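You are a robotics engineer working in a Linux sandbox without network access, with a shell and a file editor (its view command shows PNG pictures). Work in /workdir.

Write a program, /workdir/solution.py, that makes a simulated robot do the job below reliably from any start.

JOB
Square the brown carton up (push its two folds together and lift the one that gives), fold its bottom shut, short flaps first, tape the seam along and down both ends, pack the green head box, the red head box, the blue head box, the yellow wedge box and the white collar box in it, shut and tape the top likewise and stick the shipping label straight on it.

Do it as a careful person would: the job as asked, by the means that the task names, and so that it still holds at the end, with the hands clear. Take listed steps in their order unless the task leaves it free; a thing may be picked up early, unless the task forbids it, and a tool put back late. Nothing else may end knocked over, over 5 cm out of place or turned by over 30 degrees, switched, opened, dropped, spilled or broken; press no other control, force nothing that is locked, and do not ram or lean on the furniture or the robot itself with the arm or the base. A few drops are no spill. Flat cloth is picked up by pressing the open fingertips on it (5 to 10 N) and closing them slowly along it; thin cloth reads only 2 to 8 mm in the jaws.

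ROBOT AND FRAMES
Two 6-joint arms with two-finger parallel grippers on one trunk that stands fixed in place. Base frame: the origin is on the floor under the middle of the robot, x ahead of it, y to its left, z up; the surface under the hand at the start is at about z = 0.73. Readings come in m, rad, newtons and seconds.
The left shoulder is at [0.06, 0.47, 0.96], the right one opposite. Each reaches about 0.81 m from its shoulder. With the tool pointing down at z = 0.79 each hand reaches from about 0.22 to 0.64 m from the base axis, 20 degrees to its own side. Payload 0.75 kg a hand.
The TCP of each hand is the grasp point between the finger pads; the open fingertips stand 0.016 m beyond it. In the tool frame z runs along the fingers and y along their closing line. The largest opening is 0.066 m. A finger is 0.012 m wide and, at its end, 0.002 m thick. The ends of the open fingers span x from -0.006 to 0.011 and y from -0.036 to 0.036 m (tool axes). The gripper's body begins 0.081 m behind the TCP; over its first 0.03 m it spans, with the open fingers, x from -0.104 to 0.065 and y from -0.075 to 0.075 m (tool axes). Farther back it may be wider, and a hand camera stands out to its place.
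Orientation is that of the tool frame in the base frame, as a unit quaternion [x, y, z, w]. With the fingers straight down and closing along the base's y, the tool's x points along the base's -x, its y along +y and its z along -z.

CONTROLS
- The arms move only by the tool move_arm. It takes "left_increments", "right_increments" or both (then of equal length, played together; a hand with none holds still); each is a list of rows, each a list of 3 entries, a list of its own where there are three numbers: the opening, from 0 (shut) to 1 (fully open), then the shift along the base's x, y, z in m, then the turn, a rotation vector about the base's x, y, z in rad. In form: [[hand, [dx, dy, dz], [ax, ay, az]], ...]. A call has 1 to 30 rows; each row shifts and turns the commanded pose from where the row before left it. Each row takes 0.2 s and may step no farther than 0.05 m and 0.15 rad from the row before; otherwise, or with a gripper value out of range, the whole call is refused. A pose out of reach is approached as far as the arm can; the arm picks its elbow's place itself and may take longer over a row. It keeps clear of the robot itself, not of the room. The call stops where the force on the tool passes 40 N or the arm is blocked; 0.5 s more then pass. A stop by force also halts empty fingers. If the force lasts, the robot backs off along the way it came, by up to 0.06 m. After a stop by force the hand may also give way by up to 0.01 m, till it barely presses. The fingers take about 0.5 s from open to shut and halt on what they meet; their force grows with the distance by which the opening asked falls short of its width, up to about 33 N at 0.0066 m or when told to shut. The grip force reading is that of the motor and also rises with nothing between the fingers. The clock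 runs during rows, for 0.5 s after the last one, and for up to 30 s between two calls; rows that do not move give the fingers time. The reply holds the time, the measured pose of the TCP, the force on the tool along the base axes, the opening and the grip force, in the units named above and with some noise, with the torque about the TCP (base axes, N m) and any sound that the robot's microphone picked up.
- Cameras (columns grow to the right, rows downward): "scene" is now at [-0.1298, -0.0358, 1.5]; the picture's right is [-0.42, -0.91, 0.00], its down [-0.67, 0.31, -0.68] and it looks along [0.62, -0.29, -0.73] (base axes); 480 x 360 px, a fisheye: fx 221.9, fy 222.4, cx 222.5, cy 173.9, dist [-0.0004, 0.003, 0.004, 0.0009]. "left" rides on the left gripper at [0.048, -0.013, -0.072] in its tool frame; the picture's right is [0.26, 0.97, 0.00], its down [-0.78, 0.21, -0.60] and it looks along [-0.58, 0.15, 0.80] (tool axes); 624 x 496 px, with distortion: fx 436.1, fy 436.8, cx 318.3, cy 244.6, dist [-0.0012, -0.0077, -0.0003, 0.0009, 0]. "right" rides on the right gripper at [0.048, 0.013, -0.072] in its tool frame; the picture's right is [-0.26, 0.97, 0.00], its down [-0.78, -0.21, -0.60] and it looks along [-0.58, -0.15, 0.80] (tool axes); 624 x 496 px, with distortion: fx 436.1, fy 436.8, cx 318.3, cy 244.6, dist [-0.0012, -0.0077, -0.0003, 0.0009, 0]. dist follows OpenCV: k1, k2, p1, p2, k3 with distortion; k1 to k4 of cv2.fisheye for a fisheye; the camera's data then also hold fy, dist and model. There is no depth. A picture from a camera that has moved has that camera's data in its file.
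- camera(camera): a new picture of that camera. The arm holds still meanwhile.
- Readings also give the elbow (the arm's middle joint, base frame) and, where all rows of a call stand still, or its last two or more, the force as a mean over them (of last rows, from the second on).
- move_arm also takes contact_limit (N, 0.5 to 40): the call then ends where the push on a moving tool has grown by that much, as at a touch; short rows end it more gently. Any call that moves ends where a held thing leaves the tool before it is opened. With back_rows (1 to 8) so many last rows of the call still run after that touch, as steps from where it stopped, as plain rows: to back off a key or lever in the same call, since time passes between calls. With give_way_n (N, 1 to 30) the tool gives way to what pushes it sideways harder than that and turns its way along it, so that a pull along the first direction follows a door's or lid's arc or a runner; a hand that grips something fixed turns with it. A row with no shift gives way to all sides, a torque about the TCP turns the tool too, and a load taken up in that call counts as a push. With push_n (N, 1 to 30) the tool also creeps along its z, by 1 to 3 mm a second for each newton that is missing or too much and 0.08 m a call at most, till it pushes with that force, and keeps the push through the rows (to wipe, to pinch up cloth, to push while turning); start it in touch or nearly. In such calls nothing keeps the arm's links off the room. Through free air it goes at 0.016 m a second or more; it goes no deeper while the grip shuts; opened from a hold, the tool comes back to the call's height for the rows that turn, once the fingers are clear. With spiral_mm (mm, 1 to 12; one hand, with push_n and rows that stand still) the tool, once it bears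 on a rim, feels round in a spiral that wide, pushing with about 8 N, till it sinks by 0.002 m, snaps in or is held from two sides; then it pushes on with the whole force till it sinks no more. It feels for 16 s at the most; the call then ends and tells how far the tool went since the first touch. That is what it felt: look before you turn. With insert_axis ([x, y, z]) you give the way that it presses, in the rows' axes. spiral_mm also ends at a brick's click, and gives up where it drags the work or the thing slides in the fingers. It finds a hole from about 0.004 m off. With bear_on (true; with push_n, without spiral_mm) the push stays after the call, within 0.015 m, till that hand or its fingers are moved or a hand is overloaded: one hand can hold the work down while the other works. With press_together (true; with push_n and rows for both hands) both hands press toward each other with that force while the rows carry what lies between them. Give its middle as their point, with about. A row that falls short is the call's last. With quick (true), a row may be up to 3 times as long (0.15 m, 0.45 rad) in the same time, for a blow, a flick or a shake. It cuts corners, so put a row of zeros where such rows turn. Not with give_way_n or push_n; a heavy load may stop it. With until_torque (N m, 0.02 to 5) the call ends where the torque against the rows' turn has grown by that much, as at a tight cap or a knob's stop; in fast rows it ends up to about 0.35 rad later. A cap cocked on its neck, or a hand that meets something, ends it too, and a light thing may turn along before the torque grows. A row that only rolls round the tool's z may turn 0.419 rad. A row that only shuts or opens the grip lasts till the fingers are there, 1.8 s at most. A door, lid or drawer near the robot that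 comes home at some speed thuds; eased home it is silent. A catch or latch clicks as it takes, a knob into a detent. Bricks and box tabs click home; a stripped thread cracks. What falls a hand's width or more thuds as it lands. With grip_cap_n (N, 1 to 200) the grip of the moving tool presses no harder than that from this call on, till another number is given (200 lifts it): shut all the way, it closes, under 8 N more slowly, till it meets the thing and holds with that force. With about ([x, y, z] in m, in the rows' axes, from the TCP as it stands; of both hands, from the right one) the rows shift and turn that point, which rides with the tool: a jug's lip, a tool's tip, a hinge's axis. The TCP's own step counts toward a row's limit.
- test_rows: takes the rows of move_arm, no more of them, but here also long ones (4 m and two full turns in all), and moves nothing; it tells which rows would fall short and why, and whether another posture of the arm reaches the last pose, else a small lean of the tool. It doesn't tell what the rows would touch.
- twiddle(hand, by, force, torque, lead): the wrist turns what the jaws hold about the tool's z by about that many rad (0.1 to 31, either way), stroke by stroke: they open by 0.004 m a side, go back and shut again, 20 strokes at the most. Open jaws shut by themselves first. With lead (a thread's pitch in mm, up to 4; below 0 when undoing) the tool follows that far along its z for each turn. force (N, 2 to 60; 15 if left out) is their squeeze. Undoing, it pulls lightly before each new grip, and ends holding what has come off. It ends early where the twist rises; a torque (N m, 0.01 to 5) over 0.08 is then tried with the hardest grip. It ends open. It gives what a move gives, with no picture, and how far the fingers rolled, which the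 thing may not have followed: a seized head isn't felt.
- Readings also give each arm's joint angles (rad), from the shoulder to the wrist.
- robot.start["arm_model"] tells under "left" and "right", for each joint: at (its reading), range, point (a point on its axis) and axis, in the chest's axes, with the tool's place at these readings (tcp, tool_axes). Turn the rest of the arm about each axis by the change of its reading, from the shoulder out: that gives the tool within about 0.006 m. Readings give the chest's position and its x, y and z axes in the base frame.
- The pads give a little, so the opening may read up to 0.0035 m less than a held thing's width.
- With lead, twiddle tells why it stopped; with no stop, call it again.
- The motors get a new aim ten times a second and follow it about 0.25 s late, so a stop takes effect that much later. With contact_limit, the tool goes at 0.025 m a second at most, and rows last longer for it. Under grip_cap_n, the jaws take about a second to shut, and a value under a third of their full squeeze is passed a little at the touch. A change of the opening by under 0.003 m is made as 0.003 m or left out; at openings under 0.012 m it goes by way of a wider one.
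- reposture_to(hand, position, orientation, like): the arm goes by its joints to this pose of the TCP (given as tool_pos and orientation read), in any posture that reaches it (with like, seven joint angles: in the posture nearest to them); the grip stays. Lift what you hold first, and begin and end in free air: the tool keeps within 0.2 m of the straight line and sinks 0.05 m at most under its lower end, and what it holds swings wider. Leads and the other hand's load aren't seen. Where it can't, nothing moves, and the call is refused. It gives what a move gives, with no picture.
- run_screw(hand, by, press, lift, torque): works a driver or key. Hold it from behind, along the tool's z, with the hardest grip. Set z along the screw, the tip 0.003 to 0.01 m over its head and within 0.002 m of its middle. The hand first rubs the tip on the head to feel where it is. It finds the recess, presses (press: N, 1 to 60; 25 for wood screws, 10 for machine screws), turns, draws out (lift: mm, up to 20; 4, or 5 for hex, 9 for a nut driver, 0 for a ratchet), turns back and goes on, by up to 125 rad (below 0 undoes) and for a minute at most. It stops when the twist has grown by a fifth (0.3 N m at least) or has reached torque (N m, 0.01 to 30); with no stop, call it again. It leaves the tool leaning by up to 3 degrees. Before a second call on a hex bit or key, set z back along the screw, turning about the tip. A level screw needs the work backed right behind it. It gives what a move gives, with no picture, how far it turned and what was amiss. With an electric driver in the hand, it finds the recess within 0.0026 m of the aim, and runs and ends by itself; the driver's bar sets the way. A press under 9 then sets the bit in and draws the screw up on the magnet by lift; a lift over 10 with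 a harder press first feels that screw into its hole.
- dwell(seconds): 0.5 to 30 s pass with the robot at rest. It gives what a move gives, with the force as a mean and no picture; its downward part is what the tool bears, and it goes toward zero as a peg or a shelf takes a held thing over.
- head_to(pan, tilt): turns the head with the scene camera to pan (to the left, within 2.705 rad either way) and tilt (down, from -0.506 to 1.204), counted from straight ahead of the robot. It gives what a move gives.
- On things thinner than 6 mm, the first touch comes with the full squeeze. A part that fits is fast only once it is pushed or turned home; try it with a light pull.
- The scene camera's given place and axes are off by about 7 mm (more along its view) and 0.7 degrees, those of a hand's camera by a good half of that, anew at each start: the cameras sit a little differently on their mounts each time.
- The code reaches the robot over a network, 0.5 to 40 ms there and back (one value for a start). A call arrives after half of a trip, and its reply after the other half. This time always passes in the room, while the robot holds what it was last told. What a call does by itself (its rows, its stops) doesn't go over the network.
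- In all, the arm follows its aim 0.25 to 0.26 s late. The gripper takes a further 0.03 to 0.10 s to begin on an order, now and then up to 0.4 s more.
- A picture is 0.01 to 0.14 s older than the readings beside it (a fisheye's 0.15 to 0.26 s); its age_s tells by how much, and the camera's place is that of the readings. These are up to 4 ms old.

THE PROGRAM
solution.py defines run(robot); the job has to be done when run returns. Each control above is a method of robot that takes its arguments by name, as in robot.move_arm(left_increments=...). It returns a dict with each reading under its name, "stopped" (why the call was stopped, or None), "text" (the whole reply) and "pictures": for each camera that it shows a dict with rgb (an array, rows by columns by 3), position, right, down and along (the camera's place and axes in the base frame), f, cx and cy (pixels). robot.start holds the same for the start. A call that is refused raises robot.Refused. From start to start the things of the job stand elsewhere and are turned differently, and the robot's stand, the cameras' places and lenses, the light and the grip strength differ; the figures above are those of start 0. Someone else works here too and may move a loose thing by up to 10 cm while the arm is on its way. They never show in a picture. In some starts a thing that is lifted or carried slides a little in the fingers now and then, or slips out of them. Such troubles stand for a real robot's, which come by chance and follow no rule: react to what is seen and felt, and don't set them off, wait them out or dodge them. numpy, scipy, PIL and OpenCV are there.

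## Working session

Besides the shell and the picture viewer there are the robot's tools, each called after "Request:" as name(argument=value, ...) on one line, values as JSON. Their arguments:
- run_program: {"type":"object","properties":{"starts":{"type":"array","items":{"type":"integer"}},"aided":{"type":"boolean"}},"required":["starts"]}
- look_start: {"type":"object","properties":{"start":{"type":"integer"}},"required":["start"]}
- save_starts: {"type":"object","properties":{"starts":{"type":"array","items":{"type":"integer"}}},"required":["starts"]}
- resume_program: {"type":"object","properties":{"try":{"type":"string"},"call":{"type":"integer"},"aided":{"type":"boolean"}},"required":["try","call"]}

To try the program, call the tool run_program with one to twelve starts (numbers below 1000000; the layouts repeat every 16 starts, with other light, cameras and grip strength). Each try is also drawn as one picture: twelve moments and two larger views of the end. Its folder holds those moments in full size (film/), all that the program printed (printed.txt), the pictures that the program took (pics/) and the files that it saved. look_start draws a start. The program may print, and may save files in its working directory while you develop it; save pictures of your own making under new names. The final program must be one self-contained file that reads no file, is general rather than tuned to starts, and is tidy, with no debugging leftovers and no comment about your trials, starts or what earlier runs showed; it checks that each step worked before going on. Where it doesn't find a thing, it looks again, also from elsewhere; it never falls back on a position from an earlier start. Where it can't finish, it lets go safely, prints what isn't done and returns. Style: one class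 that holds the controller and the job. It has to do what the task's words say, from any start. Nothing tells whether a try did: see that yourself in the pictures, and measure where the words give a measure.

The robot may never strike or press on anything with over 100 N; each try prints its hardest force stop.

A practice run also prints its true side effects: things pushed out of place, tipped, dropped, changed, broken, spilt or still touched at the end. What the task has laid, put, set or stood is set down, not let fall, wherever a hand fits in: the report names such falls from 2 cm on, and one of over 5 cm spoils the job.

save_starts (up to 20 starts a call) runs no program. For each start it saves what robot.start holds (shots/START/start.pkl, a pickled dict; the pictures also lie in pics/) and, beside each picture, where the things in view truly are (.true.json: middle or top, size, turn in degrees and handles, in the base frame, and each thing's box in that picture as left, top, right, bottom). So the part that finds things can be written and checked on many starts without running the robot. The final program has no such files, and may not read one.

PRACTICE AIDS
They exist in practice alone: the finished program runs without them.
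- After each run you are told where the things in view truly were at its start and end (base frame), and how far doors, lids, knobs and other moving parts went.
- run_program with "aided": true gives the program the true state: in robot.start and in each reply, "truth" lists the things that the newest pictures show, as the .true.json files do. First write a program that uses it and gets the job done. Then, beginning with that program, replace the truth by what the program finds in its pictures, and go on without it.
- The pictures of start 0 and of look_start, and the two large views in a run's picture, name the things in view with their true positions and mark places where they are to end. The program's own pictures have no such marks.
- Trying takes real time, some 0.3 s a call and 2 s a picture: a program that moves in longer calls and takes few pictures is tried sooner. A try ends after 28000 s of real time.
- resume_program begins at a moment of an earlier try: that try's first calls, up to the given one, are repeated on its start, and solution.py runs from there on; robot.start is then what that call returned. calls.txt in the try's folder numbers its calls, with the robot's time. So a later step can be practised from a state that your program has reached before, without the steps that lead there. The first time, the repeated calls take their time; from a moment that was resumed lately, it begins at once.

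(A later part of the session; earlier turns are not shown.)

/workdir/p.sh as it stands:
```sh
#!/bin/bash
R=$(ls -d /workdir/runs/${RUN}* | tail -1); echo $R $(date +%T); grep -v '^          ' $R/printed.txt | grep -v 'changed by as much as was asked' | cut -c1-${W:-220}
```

Request:
resume_program(try="056_start1", call=90, aided=true)

```text
start 1: the program ran to its end; ended at 266 s after 82 calls; force stops 2, the hardest at 40 N; side effects: none; picture: runs/063_start1/film.png
truly, at the start (base frame, m): brown carton middle [0.399, -0.112, 0.732], turned -81.0 degrees; green head box middle [0.565, 0.11, 0.745], turned -137.0 degrees; brown carton inside top [0.357, -0.118, 0.808], turned -81.0 degrees; red head box middle [0.257, 0.096, 0.746], turned 177.0 degrees; blue head box middle [0.283, 0.256, 0.747], turned -116.0 degrees; yellow wedge box middle [0.432, 0.091, 0.745], turned -81.0 degrees; white collar box middle [0.49, 0.265, 0.744], turned -105.0 degrees; shipping label middle [0.575, -0.041, 0.805], turned -110.0 degrees; brown carton back wall middle [0.423, -0.26, 0.741], turned to 178.0 degrees (shut 90.0, open 0.0); brown carton back bottom flap middle [0.338, -0.273, 0.741], turned to 0.0 degrees (shut 90.0, open 0.0); brown carton front bottom flap middle [0.314, -0.125, 0.732], turned to 0.0 degrees (shut 90.0, open 0.0); brown carton left wall middle [0.393, -0.077, 0.738], turned to 2.0 degrees (shut 90.0, open 0.0); brown carton left bottom flap middle [0.312, -0.09, 0.738], turned to 0.0 degrees (shut 90.0, open 0.0); brown carton back top flap middle [0.508, -0.246, 0.741], turned to 0.0 degrees (shut 90.0, open 0.0); brown carton front top flap middle [0.484, -0.098, 0.732], turned to 0.0 degrees (shut 90.0, open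 0.0); brown carton left top flap middle [0.475, -0.064, 0.738], turned to 0.0 degrees (shut 90.0, open 0.0)
truly, at the end (base frame, m): brown carton middle [0.337, -0.124, 0.732], turned -90.0 degrees; green head box middle [0.551, 0.11, 0.745], turned 150.0 degrees; brown carton inside top [0.295, -0.124, 0.808], turned -90.0 degrees; red head box middle [0.349, 0.185, 0.746], turned -150.0 degrees; blue head box middle [0.283, 0.256, 0.747], turned -116.0 degrees; yellow wedge box middle [0.448, 0.16, 0.745], turned -120.0 degrees; shipping label middle [0.575, -0.041, 0.805], turned -110.0 degrees; brown carton left wall middle [0.337, -0.015, 0.809], turned to 87.6 degrees (shut 90.0, open 0.0); brown carton left top flap middle [0.419, -0.015, 0.809], turned to 0.0 degrees (shut 90.0, open 0.0); brown carton left bottom flap middle [0.254, -0.015, 0.809], turned to 0.1 degrees (shut 90.0, open 0.0); brown carton right wall middle [0.337, -0.239, 0.809], turned to 87.6 degrees (shut 90.0, open 0.0); brown carton right top flap middle [0.419, -0.239, 0.808], turned to -0.0 degrees (shut 90.0, open 0.0); brown carton right bottom flap middle [0.254, -0.239, 0.808], turned to 0.0 degrees (shut 90.0, open 0.0); brown carton back wall middle [0.337, -0.13, 0.885], turned to 92.4 degrees (shut 90.0, open 0.0); brown carton back top flap middle [0.423, -0.13, 0.885], turned to 0.0 degrees (shut 90.0, open 0.0); brown carton back bottom flap middle [0.25, -0.13, 0.885], turned to 0.0 degrees (shut 90.0, open 0.0)
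truly, parts that move: brown carton back wall turns from 90 (shut) to 0 (open) degrees: 178 at the start, 45 to 178 on the way, 92.4 at the end; brown carton back bottom flap turns from 90 (shut) to 0 (open) degrees: 0 at the start, 0 to 0 on the way, 0 at the end; brown carton front bottom flap turns from 90 (shut) to 0 (open) degrees: 0 at the start, 0 to 0.8 on the way, 0.8 at the end; brown carton left wall turns from 90 (shut) to 0 (open) degrees: 2 at the start, 2 to 135.1 on the way, 87.6 at the end; brown carton left bottom flap turns from 90 (shut) to 0 (open) degrees: 0 at the start, 0 to 0.3 on the way, 0.1 at the end; brown carton back top flap turns from 90 (shut) to 0 (open) degrees: 0 at the start, 0 to 0 on the way, 0 at the end; brown carton front top flap turns from 90 (shut) to 0 (open) degrees: 0 at the start, 0 to 0.1 on the way, 0.1 at the end; brown carton left top flap turns from 90 (shut) to 0 (open) degrees: 0 at the start, 0 to 0 on the way, 0 at the end
78 L(340 -30 730) e(7 6 3) F(-2 6 3) w0 R(334 -242 884) e(-3 11 5) F(-2 -4 -1) w66 | true(334 -151 813 h90 c81 t2) t[0 ? 0 0] err(3 -59 -43 h-0) est c29 [0 0 -0 0]
165 95 L(340 -30 730) e(7 6 3) F(-2 7 2) w0 R(335 -205 885) e(-2 5 4) F(-3 -9 -1) w66 | true(334 -131 813 h90 c96 t2) t[0 ? 0 0] err(3 -79 -44 h-0) est c29 [0 0 -0 0]
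167 left gone L(339 92 834) e(1 2 4) F(2 -1 -2) w0 R(336 -202 877) e(-1 2 -1) F(0 -2 5) w66 | true(334 -130 808 h90 c99 t0) t[0 ? 0 0] err(3 -80 -39 h-1) est c29 [0 0 -0 0]
168 135 L(339 93 834) e(0 3 4) F(2 -2 -2) w0 R(335 -117 836) e(-3 -0 1) F(-4 -8 11) w66 | true(335 -77 786 h90 c135 t0) t[0 ? 0 0] err(2 -133 -17 h-0) est c29 [0 0 -0 0]
169 max L(340 94 834) e(1 4 4) F(2 -1 -3) w0 R(337 -112 837) e(-1 1 5) F(-4 -14 26) w66 | true(337 -71 786 h90 c135 t0) t[0 ? 0 0] err(0 -139 -17 h-0) est c29 [0 0 -0 0]
172 see 0.95 true(337 -127 809 h90 c88 t0) t[0 ? 0 0] err(2 -3 -0 h-0) est c90 [0 0 -0 0]
== opened @172 t=265.8 real=135
== square @172 t=265.8 real=135
                                                                                                                                                                                                                                                                                                                                                                                                                                                                                                                                                                                                                                                                                                                                                                                                                                                                                                                                                                                                                                                                                                                                                                                                                                                                                                                                                                                                                                                                                                                                                            .
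```

```bash
cd /workdir; ./p.sh | sed '/see/!{s/ b\[.*//; s/ t\[.*//}' | head -40
```

```text
/workdir/runs/063_start1 14:46:08
    true(328 -219 737 h92 c2 t0)
91 refind carton scene True 327 -144 91 err 2,0,-1
== laid @91 t=156.6 real=2
103 ready L(327 -19 729) e(2 -1 3) F(1 -1 1) w0 R(334 -418 734) e(-0 -1 0) F(-2 -0 2) w0 | true(328 -219 737 h92 c2 t0)
104 2 L(326 -30 731) e(7 8 5) F(-6 12 6) w0 R(331 -402 733) e(-3 5 -0) F(2 -8 -1) w0 | true(327 -215 737 h92 c2 t0)
105 2 L(327 -29 731) e(13 16 5) F(-8 25 13) w0 R(332 -403 732) e(-2 5 -1) F(1 -20 0) w0 | true(328 -215 737 h92 c2 t0)
   [106] stopped: stopped in row 4 (left hand): the force on the tool passed its limit at 40 N (the readings are from after the 
108 see 0.96 true(329 -218 737 h91 c2 t0) b[0 ? ? 0] err(2 0 -0 h-1) est c2 [0 0 -0 0]
== opened @108 t=178.4 real=28
    true(329 -218 737 h91 c2 t0)
109 refind carton scene True 330 -143 91 err 3,-0,-0
== laid @109 t=178.4 real=30
121 ready L(332 -18 730) e(3 -1 4) F(0 -2 0) w0 R(332 -417 733) e(-1 -0 -0) F(-2 0 2) w0 | true(329 -218 737 h91 c2 t0)
122 2 L(331 -29 731) e(8 8 5) F(-4 12 4) w0 R(332 -401 734) e(-1 6 1) F(0 -8 0) w0 | true(330 -215 737 h91 c2 t0)
123 2 L(333 -29 731) e(15 15 5) F(-8 22 12) w0 R(333 -403 733) e(-0 5 -0) F(1 -19 1) w0 | true(330 -215 737 h91 c2 t0)
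   [124] stopped: stopped in row 4 (left hand): the force on the tool passed its limit at 40 N (the readings are from after the 
126 see 0.96 true(330 -217 736 h91 c2 t0) b[0 ? ? 0] err(2 0 -0 h-1) est c2 [0 0 -0 0]
== opened @126 t=200.1 real=55
    true(330 -217 736 h91 c2 t0)
127 refind carton scene True 331 -142 90 err 2,0,-1
== laid @127 t=200.1 real=56
137 ready L(334 -17 730) e(3 -1 3) F(1 -2 -1) w0 R(333 -415 734) e(1 0 1) F(0 1 -3) w0 | true(330 -217 736 h91 c2 t0)
138 2 L(335 -31 735) e(9 5 9) F(-5 13 7) w0 R(334 -402 735) e(2 3 2) F(2 -7 -1) w0 | true(330 -215 736 h91 c2 t0)
139 2 L(336 -31 735) e(17 12 9) F(-8 20 15) w2 R(335 -403 735) e(3 3 2) F(4 -18 -1) w0 | true(331 -215 736 h90 c2 t0)
140 3 L(338 -30 736) e(24 20 9) F(-8 32 21) w4 R(334 -403 738) e(2 3 2) F(-0 -32 -3) w0 | true(331 -213 739 h90 c2 t1)
141 6 L(338 -30 736) e(24 20 10) F(-8 32 20) w4 R(334 -402 746) e(2 3 3) F(2 -29 -3) w0 | true(331 -212 742 h90 c7 t0)
142 10 L(339 -30 736) e(22 17 9) F(-3 20 16) w3 R(334 -400 757) e(2 4 4) F(1 -25 -1) w0 | true(331 -212 748 h90 c11 t0)
143 15 L(339 -30 736) e(20 14 9) F(-1 14 9) w3 R(333 -396 770) e(1 4 4) F(1 -20 -0) w0 | true(332 -211 754 h90 c16 t0)
144 22 L(339 -30 736) e(19 12 10) F(-0 13 10) w2 R(334 -391 787) e(1 4 4) F(0 -17 2) w0 | true(332 -208 762 h90 c22 t0)
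145 32 L(340 -30 737) e(18 9 11) F(0 8 7) w0 R(334 -379 810) e(2 4 5) F(-2 -13 2) w0 | true(333 -202 773 h90 c32 t0)
146 45 L(340 -30 738) e(16 7 11) F(-1 11 8) w0 R(335 -358 837) e(3 4 6) F(-0 -12 4) w0 | true(334 -192 787 h90 c44 t0)
147 50 L(342 -31 739) e(16 5 12) F(-2 11 10) w0 R(336 -349 846) e(4 3 7) F(-2 -10 5) w0 | true(334 -188 791 h90 c50 t0)
148 65 L(343 -29 738) e(16 5 12) F(-2 12 10) w0 R(336 -314 868) e(4 4 9) F(-1 -8 8) w0 | true(335 -171 802 h90 c65 t0)
149 85 L(344 -27 733) e(17 6 7) F(2 5 2) w0 R(336 -258 882) e(4 11 12) F(-3 -4 9) w0 | true(335 -143 809 h90 c88 t0)
152 see 0.96 true(334 -209 770 h90 c29 t0) t[0 ? 0 0] err(3 -1 -1 h-0) est c29 [0 0 -0 0]
== opened @152 t=234.5 real=98
161 29 L(340 -29 731) e(7 7 4) F(-2 9 4) w0 R(336 -346 805) e(-0 7 2) F(-4 -6 3) w66 | true(335 -204 772 h90 c31 t0)
162 45 L(341 -29 731) e(7 7 3) F(-2 6 3) w0 R(336 -318 841) e(-0 10 3) F(0 -2 -2) w66 | true(335 -189 790 h90 c48 t0)
163 62 L(340 -29 731) e(7 7 3) F(-2 5 1) w0 R(334 -282 866) e(-3 12 2) F(0 -2 -2) w66 | true(334 -172 803 h90 c65 t1)
```

```bash
cd /workdir; ls; wc -l src/*.py; cat src/00_head.py src/10_geom.py
```

```text
dev
mk.sh
mont.py
p.sh
pics
runs
shots
solution.py
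src
start0
tmp
tools_view.py
v.sh
z.sh
   50 src/00_head.py
  169 src/10_geom.py
  127 src/20_kin.py
  242 src/30_vis.py
  227 src/40_ctrl.py
  153 src/50_see.py
  155 src/60_boxes.py
  143 src/70_square.py
 1266 total
"""Squares, tapes, packs and labels a carton with two arms.

Poses are 4 x 4 matrices in the base frame. Lengths are in metres, forces in newtons, joint angles in
radians and all other angles in degrees.
"""
import math
from itertools import product

import cv2
import numpy as np
from scipy.ndimage import map_coordinates
from scipy.spatial.transform import Rotation

X, Y, UP = np.eye(3)
HANDS = ('left', 'right')
OTHER = {'left': 'right', 'right': 'left'}
SIDE = {'left': 1, 'right': -1}

# The arms.
SHOULDER = {hand: np.array([.06, .47 * SIDE[hand], .96]) for hand in HANDS}
UPPER_ARM, FOREARM, TOOL, ELBOW_BEND = .3059, .3, .1997, .1957
LIMITS = np.array([[-3.054, 3.054], [-1.815, 1.2217], [.035, 3.106],
                   [-3.054, 3.054], [-1.8326, 2.199], [-3.054, 3.054]])
SERVO_GIVE = 1 / np.array([75., 260., 150., 38., 95., 40.])  # rad per N m, seen by the motors
LINK_GIVE = np.array([0, .0002, .0005, .006, .005, 0])  # rad per N m, unseen by the motors
DROOP = np.array([0, .0027, .0028, .01, .01, 0])  # rad per N m of the arm's own weight
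STICTION = np.array([.003, .003, .002, .003, .003, .004])  # rad
LOADED_STICTION = np.array([0, .0009, .0015, 0, 0, 0])  # rad per N m of the arm's own weight
STRIDE = np.array([1, 1, .8, .45, .45, .3])  # how much of the arm each joint swings
JAW = .066
TIP = np.array([.0035, 0, .017])
LENS = {hand: (np.array([.048, -.013 * SIDE[hand], -.072]), np.array([-.58, .15 * SIDE[hand], .8]))
        for hand in HANDS}
FINGER_BALLS = np.array([[.0035, .002, .011, .006], [.002, .006, -.005, .01],
                         [0, .011, -.025, .015], [-.003, .016, -.05, .02]])
PALM_BALLS = np.array(
    [[x, y, -.095, .022] for x in (-.02, .01) for y in (-.055, -.028, 0, .028, .055)]
    + [[-.085, 0, -.108, .034], [-.05, 0, -.12, .025], [.05, .013, -.08, .018], [.05, -.013, -.08, .018],
       [0, 0, -.135, .04], [0, 0, -.17, .04], [0, 0, -.2, .045]])

# The things.
TABLE = .73
LENGTH, WIDTH, HEIGHT, FLAP, BOARD = .22, .15, .096, .076, .0035
BOXES = {'green': (.092, .03, .03), 'red': (.098, .033, .033), 'blue': (.104, .035, .035),
         'yellow': (.07, .04, .03), 'white': (.08, .045, .028)}
BOX_WEIGHTS = {'green': 3., 'red': 4., 'blue': 5., 'yellow': 1., 'white': 1.}
LABEL, FEEDER = (.114, .076), (.118, .12, .075)
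GUN_HEIGHT = .029  # of its handle's middle as it lies; the gun's x runs from there to its nose
ROLLER = np.array([.231, -.0326, 0])
ROLL = np.array([.1285, .0265, 0])


# Geometry.

def unit(v):
    return np.asarray(v, float) / np.linalg.norm(v)


def cos(degrees):
    return math.cos(math.radians(degrees))


def sin(degrees):
    return math.sin(math.radians(degrees))


def rx(a):
    return np.array([[1, 0, 0], [0, cos(a), -sin(a)], [0, sin(a), cos(a)]])


def ry(a):
    return np.array([[cos(a), 0, sin(a)], [0, 1, 0], [-sin(a), 0, cos(a)]])


def rz(a):
    return np.array([[cos(a), -sin(a), 0], [sin(a), cos(a), 0], [0, 0, 1]])


def rotvec(matrix):
    return Rotation.from_matrix(matrix).as_rotvec()


def rotation(vector):
    return cv2.Rodrigues(np.array(vector, float))[0]


def wrap(angle, period=360):
    return (angle + period / 2) % period - period / 2


def pose(position=(0, 0, 0), axes=None):
    frame = np.eye(4)
    frame[:3, 3] = position
    if axes is not None:
        frame[:3, :3] = axes
    return frame


def turned(axes):
    return pose(axes=axes)


def flat(place, height=TABLE):
    """The pose of a place on the table, given as x, y and heading."""
    return pose([place[0], place[1], height], rz(place[2]))


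def bearing(vector):
    return math.degrees(math.atan2(vector[1], vector[0]))


def inverse(frame):
    return pose(-frame[:3, :3].T @ frame[:3, 3], frame[:3, :3].T)


def apply(frame, points):
    return np.asarray(points, float) @ frame[:3, :3].T + frame[:3, 3]


def shifted(frame, step):
    return pose(frame[:3, 3] + step, frame[:3, :3])


def nudged(frame, twist):
    return frame @ pose(twist[:3], rotation(twist[3:]))


def difference(a, b):
    """The shift and the rotation vector from pose a to pose b."""
    return np.r_[b[:3, 3] - a[:3, 3], rotvec(b[:3, :3] @ a[:3, :3].T)]


def moved(frame, twist):
    return pose(frame[:3, 3] + twist[:3], rotation(twist[3:]) @ frame[:3, :3])


def blend(a, b, share):
    return moved(a, difference(a, b) * share)


def aim(toward, tilt=0, roll=0):
    """Tool axes: straight down, leaned by tilt to point toward a heading, then rolled."""
    return rz(toward) @ ry(180 - tilt) @ rz(roll)


def tip_at(point, axes, tip=TIP):
    return pose(np.asarray(point, float) - axes @ tip, axes)


def eye_at(hand, point, distance, axes):
    """The tool pose from which that hand's camera looks at a point."""
    place, along = LENS[hand]
    return tip_at(point, axes, place + distance * unit(along))


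# Shapes are lists of convex parts, each an array of its corners.

CUBE = np.array([[x, y, z] for x in (-.5, .5) for y in (-.5, .5) for z in (-.5, .5)])


def slab(size, middle=(0, 0, 0)):
    return CUBE * size + middle


def drum(middle, radius, low, high):
    return np.array([[radius * cos(a), radius * sin(a), z] for a in range(0, 360, 15) for z in (low, high)]) + middle


def placed(frame, parts):
    return [apply(frame, part) for part in parts]


def bounds(frame, parts):
    """A box round parts that are given in a frame, as its pose and half its size."""
    low, high = np.vstack(parts).min(0), np.vstack(parts).max(0)
    return frame @ pose((low + high) / 2), (high - low) / 2


def region(low, high):
    return bounds(pose(), [low, high])


def carton_parts(corner=90., upper=(0, 0, 0, 0), lower=(0, 0, 0, 0)):
    """Walls and flaps about the carton's middle, in the order -y, -x, +y, +x; a flap is shut at 90 degrees."""
    long, short = X * LENGTH, np.array([-cos(corner), sin(corner), 0]) * WIDTH
    ring = np.array([long, 0 * long, short, short + long]) - (long + short) / 2
    parts = []
    for k in range(4):
        run = ring[(k + 1) % 4] - ring[k]
        size = np.linalg.norm(run)
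        wall = pose(ring[k] + run / 2, rz(bearing(run))) @ pose(Y * BOARD / 2)
        half = HEIGHT / 2 - .004 * (k % 2)
        parts.append(apply(wall, slab((size, BOARD, 2 * half))))
        for end, angle in ((1, upper[k]), (-1, lower[k])):
            hinge = wall @ pose(UP * end * half, rx(end * angle))
            parts.append(apply(hinge, slab((size - .006, BOARD, FLAP), UP * end * FLAP / 2)))
    return parts


def lying_pose(place, corner):
    """The carton lying on a long wall, whose middle is at the place and whose left fold is toward its heading."""
    return flat(place, TABLE + BOARD) @ pose([-cos(corner) * WIDTH / 2, 0, sin(corner) * WIDTH / 2], rx(90))


def gun_layers(frame):
    handle = np.vstack([slab((.134, .022, .022), X * .002), slab((.134, .013, .031), X * .002)])
    return [('red', placed(frame, [handle, drum(ROLL, .0375, .025, .026)])),
            ('brown', placed(frame, [drum(ROLL, .053, -.0255, .0255)]))]


def feeder_layers(place):
    """The place is that of the label; its heading leads from the loose end to the feeder."""
    label = slab((*LABEL, .0002), UP * FEEDER[2])
    body = slab(FEEDER, (.026, 0, FEEDER[2] / 2))
    return [('paper', placed(flat(place), [label])), ('grey', placed(flat(place), [label, body]))]


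def box_layers(name, place, floor=TABLE):
    return [(name, placed(flat(place, floor), [slab(BOXES[name], UP * BOXES[name][2] / 2)]))]
```

```bash
cd /workdir; cat src/20_kin.py src/30_vis.py
```

```text
# Kinematics.

def chain(hand, q):
    """The tool's pose, and a point on each joint's axis with its direction."""
    s, d = -SIDE[hand], np.degrees(q)
    waist = rz(s * d[0])
    elbow = SHOULDER[hand] + waist @ ry(d[1] + math.degrees(ELBOW_BEND))[:, 2] * UPPER_ARM
    forearm = waist @ ry(d[1] + d[2])
    wrist = elbow + forearm[:, 2] * FOREARM
    palm = forearm @ rz(s * d[3]) @ ry(d[4])
    points = np.array([SHOULDER[hand], SHOULDER[hand], elbow, elbow, wrist, wrist])
    axes = np.array([s * UP, waist[:, 1], waist[:, 1], s * forearm[:, 2], palm[:, 1], s * palm[:, 2]])
    return pose(wrist + palm[:, 2] * TOOL, palm @ rz(s * d[5])), points, axes


def forward(hand, q):
    return chain(hand, q)[0]


def solve(hand, frame, near=None, bend=1):
    """Joint angles for a tool pose, or None: those nearest to near, else those with the wrist bent that way."""
    s, wrist = -SIDE[hand], frame[:3, 3] - frame[:3, 2] * TOOL - SHOULDER[hand]
    reach = np.linalg.norm(wrist)
    if not .05 < reach < UPPER_ARM + FOREARM - 1e-4:
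        return None
    waist, pitch = math.atan2(wrist[1], wrist[0]), math.acos(wrist[2] / reach)
    upper = pitch - math.acos((UPPER_ARM ** 2 + reach ** 2 - FOREARM ** 2) / (2 * UPPER_ARM * reach))
    fore = pitch + math.acos((FOREARM ** 2 + reach ** 2 - UPPER_ARM ** 2) / (2 * FOREARM * reach))
    m = (rz(math.degrees(waist)) @ ry(math.degrees(fore))).T @ frame[:3, :3]
    found = []
    for b in (bend,) if near is None else (1, -1):
        q = np.array([s * waist, upper - ELBOW_BEND, fore - upper + ELBOW_BEND,
                      s * math.atan2(b * m[1, 2], b * m[0, 2]), b * math.acos(np.clip(m[2, 2], -1, 1)),
                      s * math.atan2(b * m[2, 1], -b * m[2, 0])])
        if near is None:
            return q
        q[[3, 5]] += 2 * np.pi * np.round((near - q)[[3, 5]] / (2 * np.pi))
        found.append(q)
    return min(found, key=lambda q: np.abs(q - near).sum())


def margin(q):
    """How far the joints are from their limits and the elbow from being straight."""
    return -1. if q is None else min(np.min(q - LIMITS[:, 0]), np.min(LIMITS[:, 1] - q), q[2] - .55)


def gravity(hand, q):
    """The torque of the arm's own weight on each joint."""
    tool, points, axes = chain(hand, q)
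    shoulder, elbow, wrist = points[::2]
    masses = ((.8, shoulder + .7 * (elbow - shoulder), 2), (.7, (elbow + wrist) / 2, 3),
              (1., wrist + .085 * tool[:3, 2] - .008 * tool[:3, 0], 6))
    torque = np.zeros(6)
    for mass, middle, joints in masses:
        arm = middle - points[:joints]
        torque[:joints] += 9.81 * mass * (arm[:, 0] * axes[:joints, 1] - arm[:, 1] * axes[:joints, 0])
    return torque


def hand_balls(opening):
    finger = FINGER_BALLS + [0, opening / 2, 0, 0]
    return np.vstack([finger, finger * [1, -1, 1, 1], PALM_BALLS])


def arm_balls(hand, q, balls):
    """Middles and radii of balls that cover the arm, with the given ones at its tool."""
    tool, points, _ = chain(hand, q)
    shoulder, elbow, wrist = points[::2]
    shares = np.arange(6)[:, None] / 6
    middles = [apply(tool, balls[:, :3]), elbow + shares * (wrist - elbow), shoulder + shares[4:] * (elbow - shoulder)]
    return np.vstack(middles), np.r_[balls[:, 3], .055, .045, .04, .04, .04, .04, .05, .05]


def distances(points, boxes):
    """The signed distance from each point to the nearest of the boxes."""
    frames, halves = np.array([frame for frame, _ in boxes]), np.array([half for _, half in boxes])
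    excess = np.abs((points - frames[:, None, :3, 3]) @ frames[:, :3, :3]) - halves[:, None]
    return (np.linalg.norm(np.maximum(excess, 0), axis=2) + np.minimum(excess.max(2), 0)).min(0)


def plan(start, goal, gap, room):
    """Joint-space waypoints whose gap to the surroundings is room, and near the ends as wide as they allow."""
    ends = ((start, gap(start)), (goal, gap(goal)))
    random = np.random.default_rng(0)

    def apart(a, b):
        return np.linalg.norm((a - b) * STRIDE, axis=-1)

    def free(a, b):
        steps = np.linspace(a, b, int(apart(a, b) / .03) + 2)[1:]
        return all(gap(q) >= min(room, *(g - .002 + .08 * apart(q, end) for end, g in ends)) for q in steps)

    if free(start, goal):
        return [start, goal]
    trees = ([[start]], [[goal]])
    for attempt in range(2000):
        q = start + (goal - start) * random.random() + random.normal(size=6) * (.25 + attempt * .001) / STRIDE ** .5
        q = np.clip(q, LIMITS[:, 0] + .1, LIMITS[:, 1] - .1)
        if abs(q[4]) < .3 or q[4] * start[4] < 0 and q[4] * goal[4] < 0 or margin(q) < 0:
            continue
        halves = []
        for tree in trees:
            branch = tree[apart(np.array([b[-1] for b in tree]), q).argmin()]
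            short = branch[-1] + (q - branch[-1]) * min(1, .15 / apart(branch[-1], q))
            if free(branch[-1], q):
                tree.append(branch + [q])
                halves.append(tree[-1])
            elif abs(short[4]) > .15 and free(branch[-1], short):
                tree.append(branch + [short])
        if len(halves) == 2:
            break
    else:
        return None
    way = halves[0] + halves[1][-2::-1]
    for _ in range(25):
        (i, u), (j, v) = (divmod(share, 1) for share in np.sort(random.random(2)) * (len(way) - 1))
        i, j = int(i), int(j)
        a, b = way[i] + u * (way[i + 1] - way[i]), way[j] + v * (way[j + 1] - way[j])
        if i < j and min(abs(a[4]), abs(b[4])) > .15 and free(a, b):
            way = way[:i + 1] + [a, b] + way[j + 1:]
    kept = [0]
    while kept[-1] < len(way) - 1:
        i = kept[-1]
        kept.append(next((j for j in range(len(way) - 1, i + 1, -1) if free(way[i], way[j])), i + 1))
    return [way[i] for i in kept]


# Vision. A view is a picture with its camera's data; a layer is a colour's name with the parts that have it.

def project(view, camera, points):
    c, d = apply(inverse(camera), points), view['dist']
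    if view['model'] == 'fisheye':
        r = np.hypot(c[:, 0], c[:, 1]) + 1e-12
        t = np.arctan2(r, c[:, 2])
        xy = c[:, :2] * (t * (1 + d[0] * t ** 2 + d[1] * t ** 4 + d[2] * t ** 6 + d[3] * t ** 8) / r)[:, None]
    else:
        u, v = (c[:, :2] / np.maximum(c[:, 2:], 1e-3)).T
        r2 = np.minimum(u * u + v * v, 2.)
        k = 1 + d[0] * r2 + d[1] * r2 ** 2 + d[4] * r2 ** 3
        bend = np.clip([2 * d[2] * u * v + d[3] * (r2 + 2 * u * u), d[2] * (r2 + 2 * v * v) + 2 * d[3] * u * v], -.1, .1)
        xy = np.column_stack([u * k, v * k]) + bend.T
    return xy * view['focal'] + view['middle']


def sample(image, pixels):
    return map_coordinates(image, [pixels[..., 1], pixels[..., 0]], order=1)


def disc(radius):
    return cv2.getStructuringElement(cv2.MORPH_ELLIPSE, (2 * radius + 1,) * 2)


def chroma(view):
    """Logarithms of red over blue, of green over both, and of the brightness."""
    r, g, b = np.log(cv2.GaussianBlur(view['rgb'], (0, 0), .8) + 4).transpose(2, 0, 1)
    return np.array([r - b, g - (r + b) / 2, np.maximum(np.maximum(r, g), b)])


def table_grid(step, height):
    x, y = np.mgrid[.15:.72:step, -.8:.45:step]
    return np.dstack([x, y, np.full(x.shape, height)])


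def mat_colour(views):
    """The chroma of the mat, which is the bluest large patch on the table."""
    found = []
    for view in views:
        pixels = project(view, view['pose'], table_grid(.005, TABLE)[10:-20, 25:-25].reshape(-1, 3))
        found.append(np.column_stack([sample(channel, pixels) for channel in chroma(view)]))
    found = np.vstack(found)
    found = found[found[:, 2] > np.percentile(found[found[:, 2] > 0, 2], 75) - .8]
    mat = np.percentile(found, 15, axis=0)
    for _ in range(5):
        mat = np.median(found[np.abs(found[:, 0] - mat[0]) < .08], axis=0)
    return mat


def colour_maps(view, mat):
    """For each colour, how surely each pixel has it."""
    warm, green, bright = chroma(view) - mat[:, None, None].astype(np.float32)
    yellowish = green - np.maximum(.16, .28 * warm - .15)
    reddish = -green - .1 * warm - .03
    neutral = ((warm - .15) / .15, (.55 - warm) / .15, (.15 - np.abs(green)) / .1)
    tests = {'brown': ((warm - .58) / .3, -reddish / .1, -yellowish / .1),
             'tape': ((warm - 1.1) / .2, -reddish / .1, -yellowish / .1),
             'yellow': ((warm - .8) / .4, yellowish / .1),
             'red': ((warm - .65) / .4, reddish / .15),
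             'green': ((green - .25) / .25, (.65 - warm) / .2),
             'blue': ((-.2 - warm) / .2,),
             'plain': ((warm - .1) / .15, *neutral[1:]),
             'white': (*neutral, (bright + .45) / .3),
             'paper': (*neutral, (bright - .2) / .3),
             'grey': ((warm - .1) / .15, *neutral[1:], (np.abs(bright + .1) - .3) / .2),
             'dark': ((warm + .1) / .1, (1. - warm) / .2, (.2 - np.abs(green)) / .1, (-.65 - bright) / .2)}
    maps = {name: np.clip(.5 + np.minimum.reduce(terms), 0, 1) for name, terms in tests.items()}
    for name in (*BOXES, 'paper'):  # closes the gaps that the lettering leaves
        maps[name] = cv2.morphologyEx(maps[name], cv2.MORPH_CLOSE, disc(4))
    return maps


def contours(view, camera, parts, step):
    """Each part's outline as a polygon whose points lie at a share of the way between two numbered corners."""
    found, first = [], 0
    for part in parts:
        local = apply(inverse(camera), part)
        if local[:, 2].min() > .02:
            ring = cv2.convexHull((local[:, :2] / local[:, 2:]).astype(np.float32), returnPoints=False).ravel()
            after = np.roll(ring, -1)
            counts = np.maximum(1, np.linalg.norm(part[ring] - part[after], axis=1) / step).astype(int)
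            a, b, n = np.repeat(ring, counts), np.repeat(after, counts), np.repeat(counts, counts)
            share = (np.arange(len(n)) - np.repeat(np.cumsum(counts) - counts, counts)) / n
            polygon = project(view, camera, part[a] + share[:, None] * (part[b] - part[a]))
            found.append((polygon, a + first, b + first, share + .5 / n))
        first += len(part)
    return found


def paint(view, outlines):
    mask = np.zeros(view['rgb'].shape[:2], np.uint8)
    for polygon, *_ in outlines:
        cv2.fillConvexPoly(mask, np.round(np.clip(polygon, -9000, 9000) * 16).astype(np.int32), 1, shift=4)
    return mask


def cover(view, layers):
    """How many pixels of the layers have their colour, how many can be seen, and how many of it lie just outside."""
    inside = seen = outside = 0.
    for colour, parts in layers:
        mask = paint(view, contours(view, view['pose'], parts, .06))
        x, y, w, h = cv2.boundingRect(mask)
        window = np.s_[max(y - 8, 0):y + h + 8, max(x - 8, 0):x + w + 8]
        mask, clear = mask[window], 1 - view['blind'][window]
        found = view['colours'][colour][window] * clear
        inside += (found * mask).sum()
        seen += (clear * mask).sum()
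        outside += (found * (cv2.dilate(mask, disc(6)) - mask)).sum()
    return inside, seen, outside


def match(view, layers):
    """The layers' agreement with the view, from 0 to 1."""
    inside, seen, outside = cover(view, layers)
    return inside / (seen + outside + 30)


def search(views, model, start, spans, rounds=4):
    """Scans one parameter after the other for the layers that cover most of their colour and least else."""
    def score(x):
        return sum(2.3 * inside - seen for inside, seen, _ in (cover(view, model(x)) for view in views))

    x = np.array(start, float)
    for scale in .55 ** np.arange(rounds):
        for step in np.diag(spans)[np.nonzero(spans)]:
            x = max((x + step * scale * k / 3 for k in (0, 1, -1, 2, -2, 3, -3)), key=score)
    return x


def find_edges(view, camera, layers, reach):
    """Where the layers' outlines are seen: two corners, the share between them, the pixel and the normal."""
    found, first = [(np.zeros(0, int), np.zeros(0, int), np.zeros(0), np.zeros((0, 2)), np.zeros((0, 2)))], 0
    along = np.arange(-reach - 4., reach + 5.)
    for colour, parts in layers:
        outlines = contours(view, camera, parts, .006)
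        first, base = first + sum(map(len, parts)), first
        if not outlines:
            continue
        mask = paint(view, outlines).astype(np.float32)
        pixel, a, b, share = (np.concatenate(column) for column in zip(*outlines))
        run = np.vstack([np.roll(polygon, -1, 0) - polygon for polygon, *_ in outlines])
        pixel, normal = pixel + run / 2, run[:, ::-1] * [1, -1] / (np.linalg.norm(run, axis=1)[:, None] + 1e-9)
        keep = np.nonzero((sample(mask, pixel - 3 * normal) > .9) & (sample(mask, pixel + 3 * normal) < .1))[0]
        line = pixel[keep, None] + normal[keep, None] * along[:, None]
        level, clear = sample(view['colours'][colour], line), sample(1 - view['blind'], line) > .9
        windows = [np.lib.stride_tricks.sliding_window_view(v, 9, axis=1) for v in (level, clear)]
        drop = windows[0] @ np.array([1, 1, 1, 1, 0, -1, -1, -1, -1]) / 4 * windows[1].all(2)
        best = (drop * (1 - .3 * np.abs(along[4:-4]) / reach)).argmax(1)
        sure = drop[np.arange(len(keep)), best] > .45
        keep, best = keep[sure], best[sure]
        line = pixel[keep, None] + normal[keep, None] * (along[best + 4, None] + np.arange(-3, 4))[..., None]
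        rgb = np.dstack([sample(view['rgb'][..., c], line) for c in range(3)])
        contrast = rgb[:, :1] - rgb[:, -1:]
        filled = np.clip(((rgb - rgb[:, -1:]) * contrast).sum(2) / ((contrast ** 2).sum(2) + 1), 0, 1).sum(1)
        found.append((a[keep] + base, b[keep] + base, share[keep],
                      line[:, 3] + normal[keep] * (filled - 3.5)[:, None], normal[keep]))
    return [np.concatenate(column) for column in zip(*found)]


def fit(views, model, start, spread, reaches=(12, 7, 4, 3), cameras=None):
    """Fits the outlines of model(x) to the edges in the views; cameras(x) gives their poses if these are sought too.

    Returns the parameters, their uncertainty and the number of edge points that agree in each view.
    """
    def poses(x):
        return cameras(x) if cameras else [view['pose'] for view in views]

    def misses(x):
        corners = np.vstack([part for _, parts in model(x) for part in parts])
        return [((project(view, camera, corners[a] + share[:, None] * (corners[b] - corners[a])) - pixel) * normal).sum(1)
                for view, camera, (a, b, share, pixel, normal) in zip(views, poses(x), edges)]

    x, spread = np.array(start, float), np.array(spread, float)
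    for reach in reaches:
        edges = [find_edges(view, camera, model(x), reach) for view, camera in zip(views, poses(x))]
        miss = np.concatenate(misses(x))
        slope = np.column_stack([(np.concatenate(misses(x + step * 1e-3)) - miss) * 1e3 for step in np.diag(spread)])
        scale, step = max(reach / 3, 1.), np.zeros(len(x))
        for _ in range(6):
            weight = 1 / (1 + ((miss + slope @ step) / scale) ** 2) ** 2 / (2 * scale) ** 2
            certainty = slope.T @ (slope * weight[:, None]) + np.eye(len(x))
            step = -np.linalg.solve(certainty, slope.T @ (weight * miss) + (x - start) / spread)
        x += step * spread
    return x, np.sqrt(np.diag(np.linalg.inv(certainty))) * spread, [int((np.abs(m) < 1.5).sum()) for m in misses(x)]


def blobs(view, colour, height, inner, outer, count):
    """Places on the table where a disc is most of that colour and a ring round it least."""
    grid = table_grid(.004, height)
    pixels = project(view, view['pose'], grid.reshape(-1, 3))
    top = sample(view['colours'][colour] * (1 - view['blind']), pixels).reshape(grid.shape[:2])
    radius = np.hypot(*np.mgrid[-outer - .016:outer + .018:.004, -outer - .016:outer + .018:.004])
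    core, ring = radius < inner, np.abs(radius - outer - .008) < .008
    score = cv2.filter2D(top, -1, core / core.sum() - ring / ring.sum())
    for _ in range(count):
        best = np.unravel_index(score.argmax(), score.shape)
        if score[best] < .2:
            return
        yield grid[best][:2]
        score[np.linalg.norm(grid - grid[best], axis=2) < outer] = 0


def camera_pose(view, offsets, mount):
    frame = view['read']
    if 'joints' in view:
        frame = forward(view['camera'], view['joints'] + offsets) @ frame
    return nudged(frame, mount)


def require(condition, failure):
    if not condition:
        raise RuntimeError(failure)


PLINTH = slab((.27, 1.3, .1), (.04, 0, .78))
FURNITURE = [region((-1, -.6, 0), (.168, .6, .83)), region((-1, -.2, 0), (-.03, .2, 1.7)),
             bounds(pose((.63, -.42, TABLE), ry(17)), [slab((.2, .58, .28), (.1, 0, .14))])]  # the last holds the leaflet
GUN_HEAD = slab((.07, .07, .058), (.213, -.015, GUN_HEIGHT))
# By what a thing is first told: a colour, its height, the radii of a disc within it and of one round it, the
# disc's middle in the thing's axes, and the headings to try.
SIGNS = {'carton': ('brown', .008, .11, .22, (-.075, 0), range(45, 136, 9)),
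         'gun': ('red', .055, .03, .042, ROLL[:2], range(-180, 180, 10)),
         'label': ('paper', FEEDER[2], .03, .07, (0, 0), range(-80, 81, 10)),
         **{name: (name, .016, .02, .06, (0, 0), range(0, 180, 12)) for name in BOXES}}
TITLES = {'carton': 'carton', 'gun': 'tape gun', 'label': 'label', **{name: name + ' box' for name in BOXES}}

# Where the work is done.
HEAD = {'pan': -.4, 'tilt': 1.}
PARKED = {'left': pose((.3, .55, 1.05), aim(0)), 'right': pose((.22, -.7, 1.05), aim(-50))}
SURVEY = {'right': ((.37, -.2), [(-30, 15, 60), (60, 45, -150), (90, 45, 120), (-60, 45, -150), (-180, 30, 90)]),
          'left': ((.38, .03), [(-180, 15, -60), (-120, 45, -120), (30, 45, 150), (-30, 30, -90), (-90, 45, 150)])}
LOOKOUTS = [('left', (.45, .25)), ('left', (.45, 0)), ('right', (.5, -.25)), ('right', (.5, -.55))]
WORK_AREA = [region((.1, -.46, 0), (.43, .115, 1)), region((.1, -.46, 0), (.475, .04, 1))]
SQUARING, FOLDING, TAPING = np.array([[.335, -.145, 92], [.33, -.075, 98], [.342, -.19, 103]])
OPEN_CARTON = bounds(flat(FOLDING), [slab((LENGTH, .28, .16), UP * .08)])
PACKING_TILT = 20
GRIP_HEIGHTS = {'green': .022, 'red': .022, 'blue': .031, 'yellow': .022, 'white': .022}
DRAG_POINTS = {'left': (.09, .06, .011), 'right': (-.12, 0, .015)}
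PUSHES = ((2, 10), (2, 20), (3, 30), (6, 30), (10, 26), (15, 22), (22, 19), (32, 15), (45, 12), (50, 10), (65, 8), (85, 7))
```

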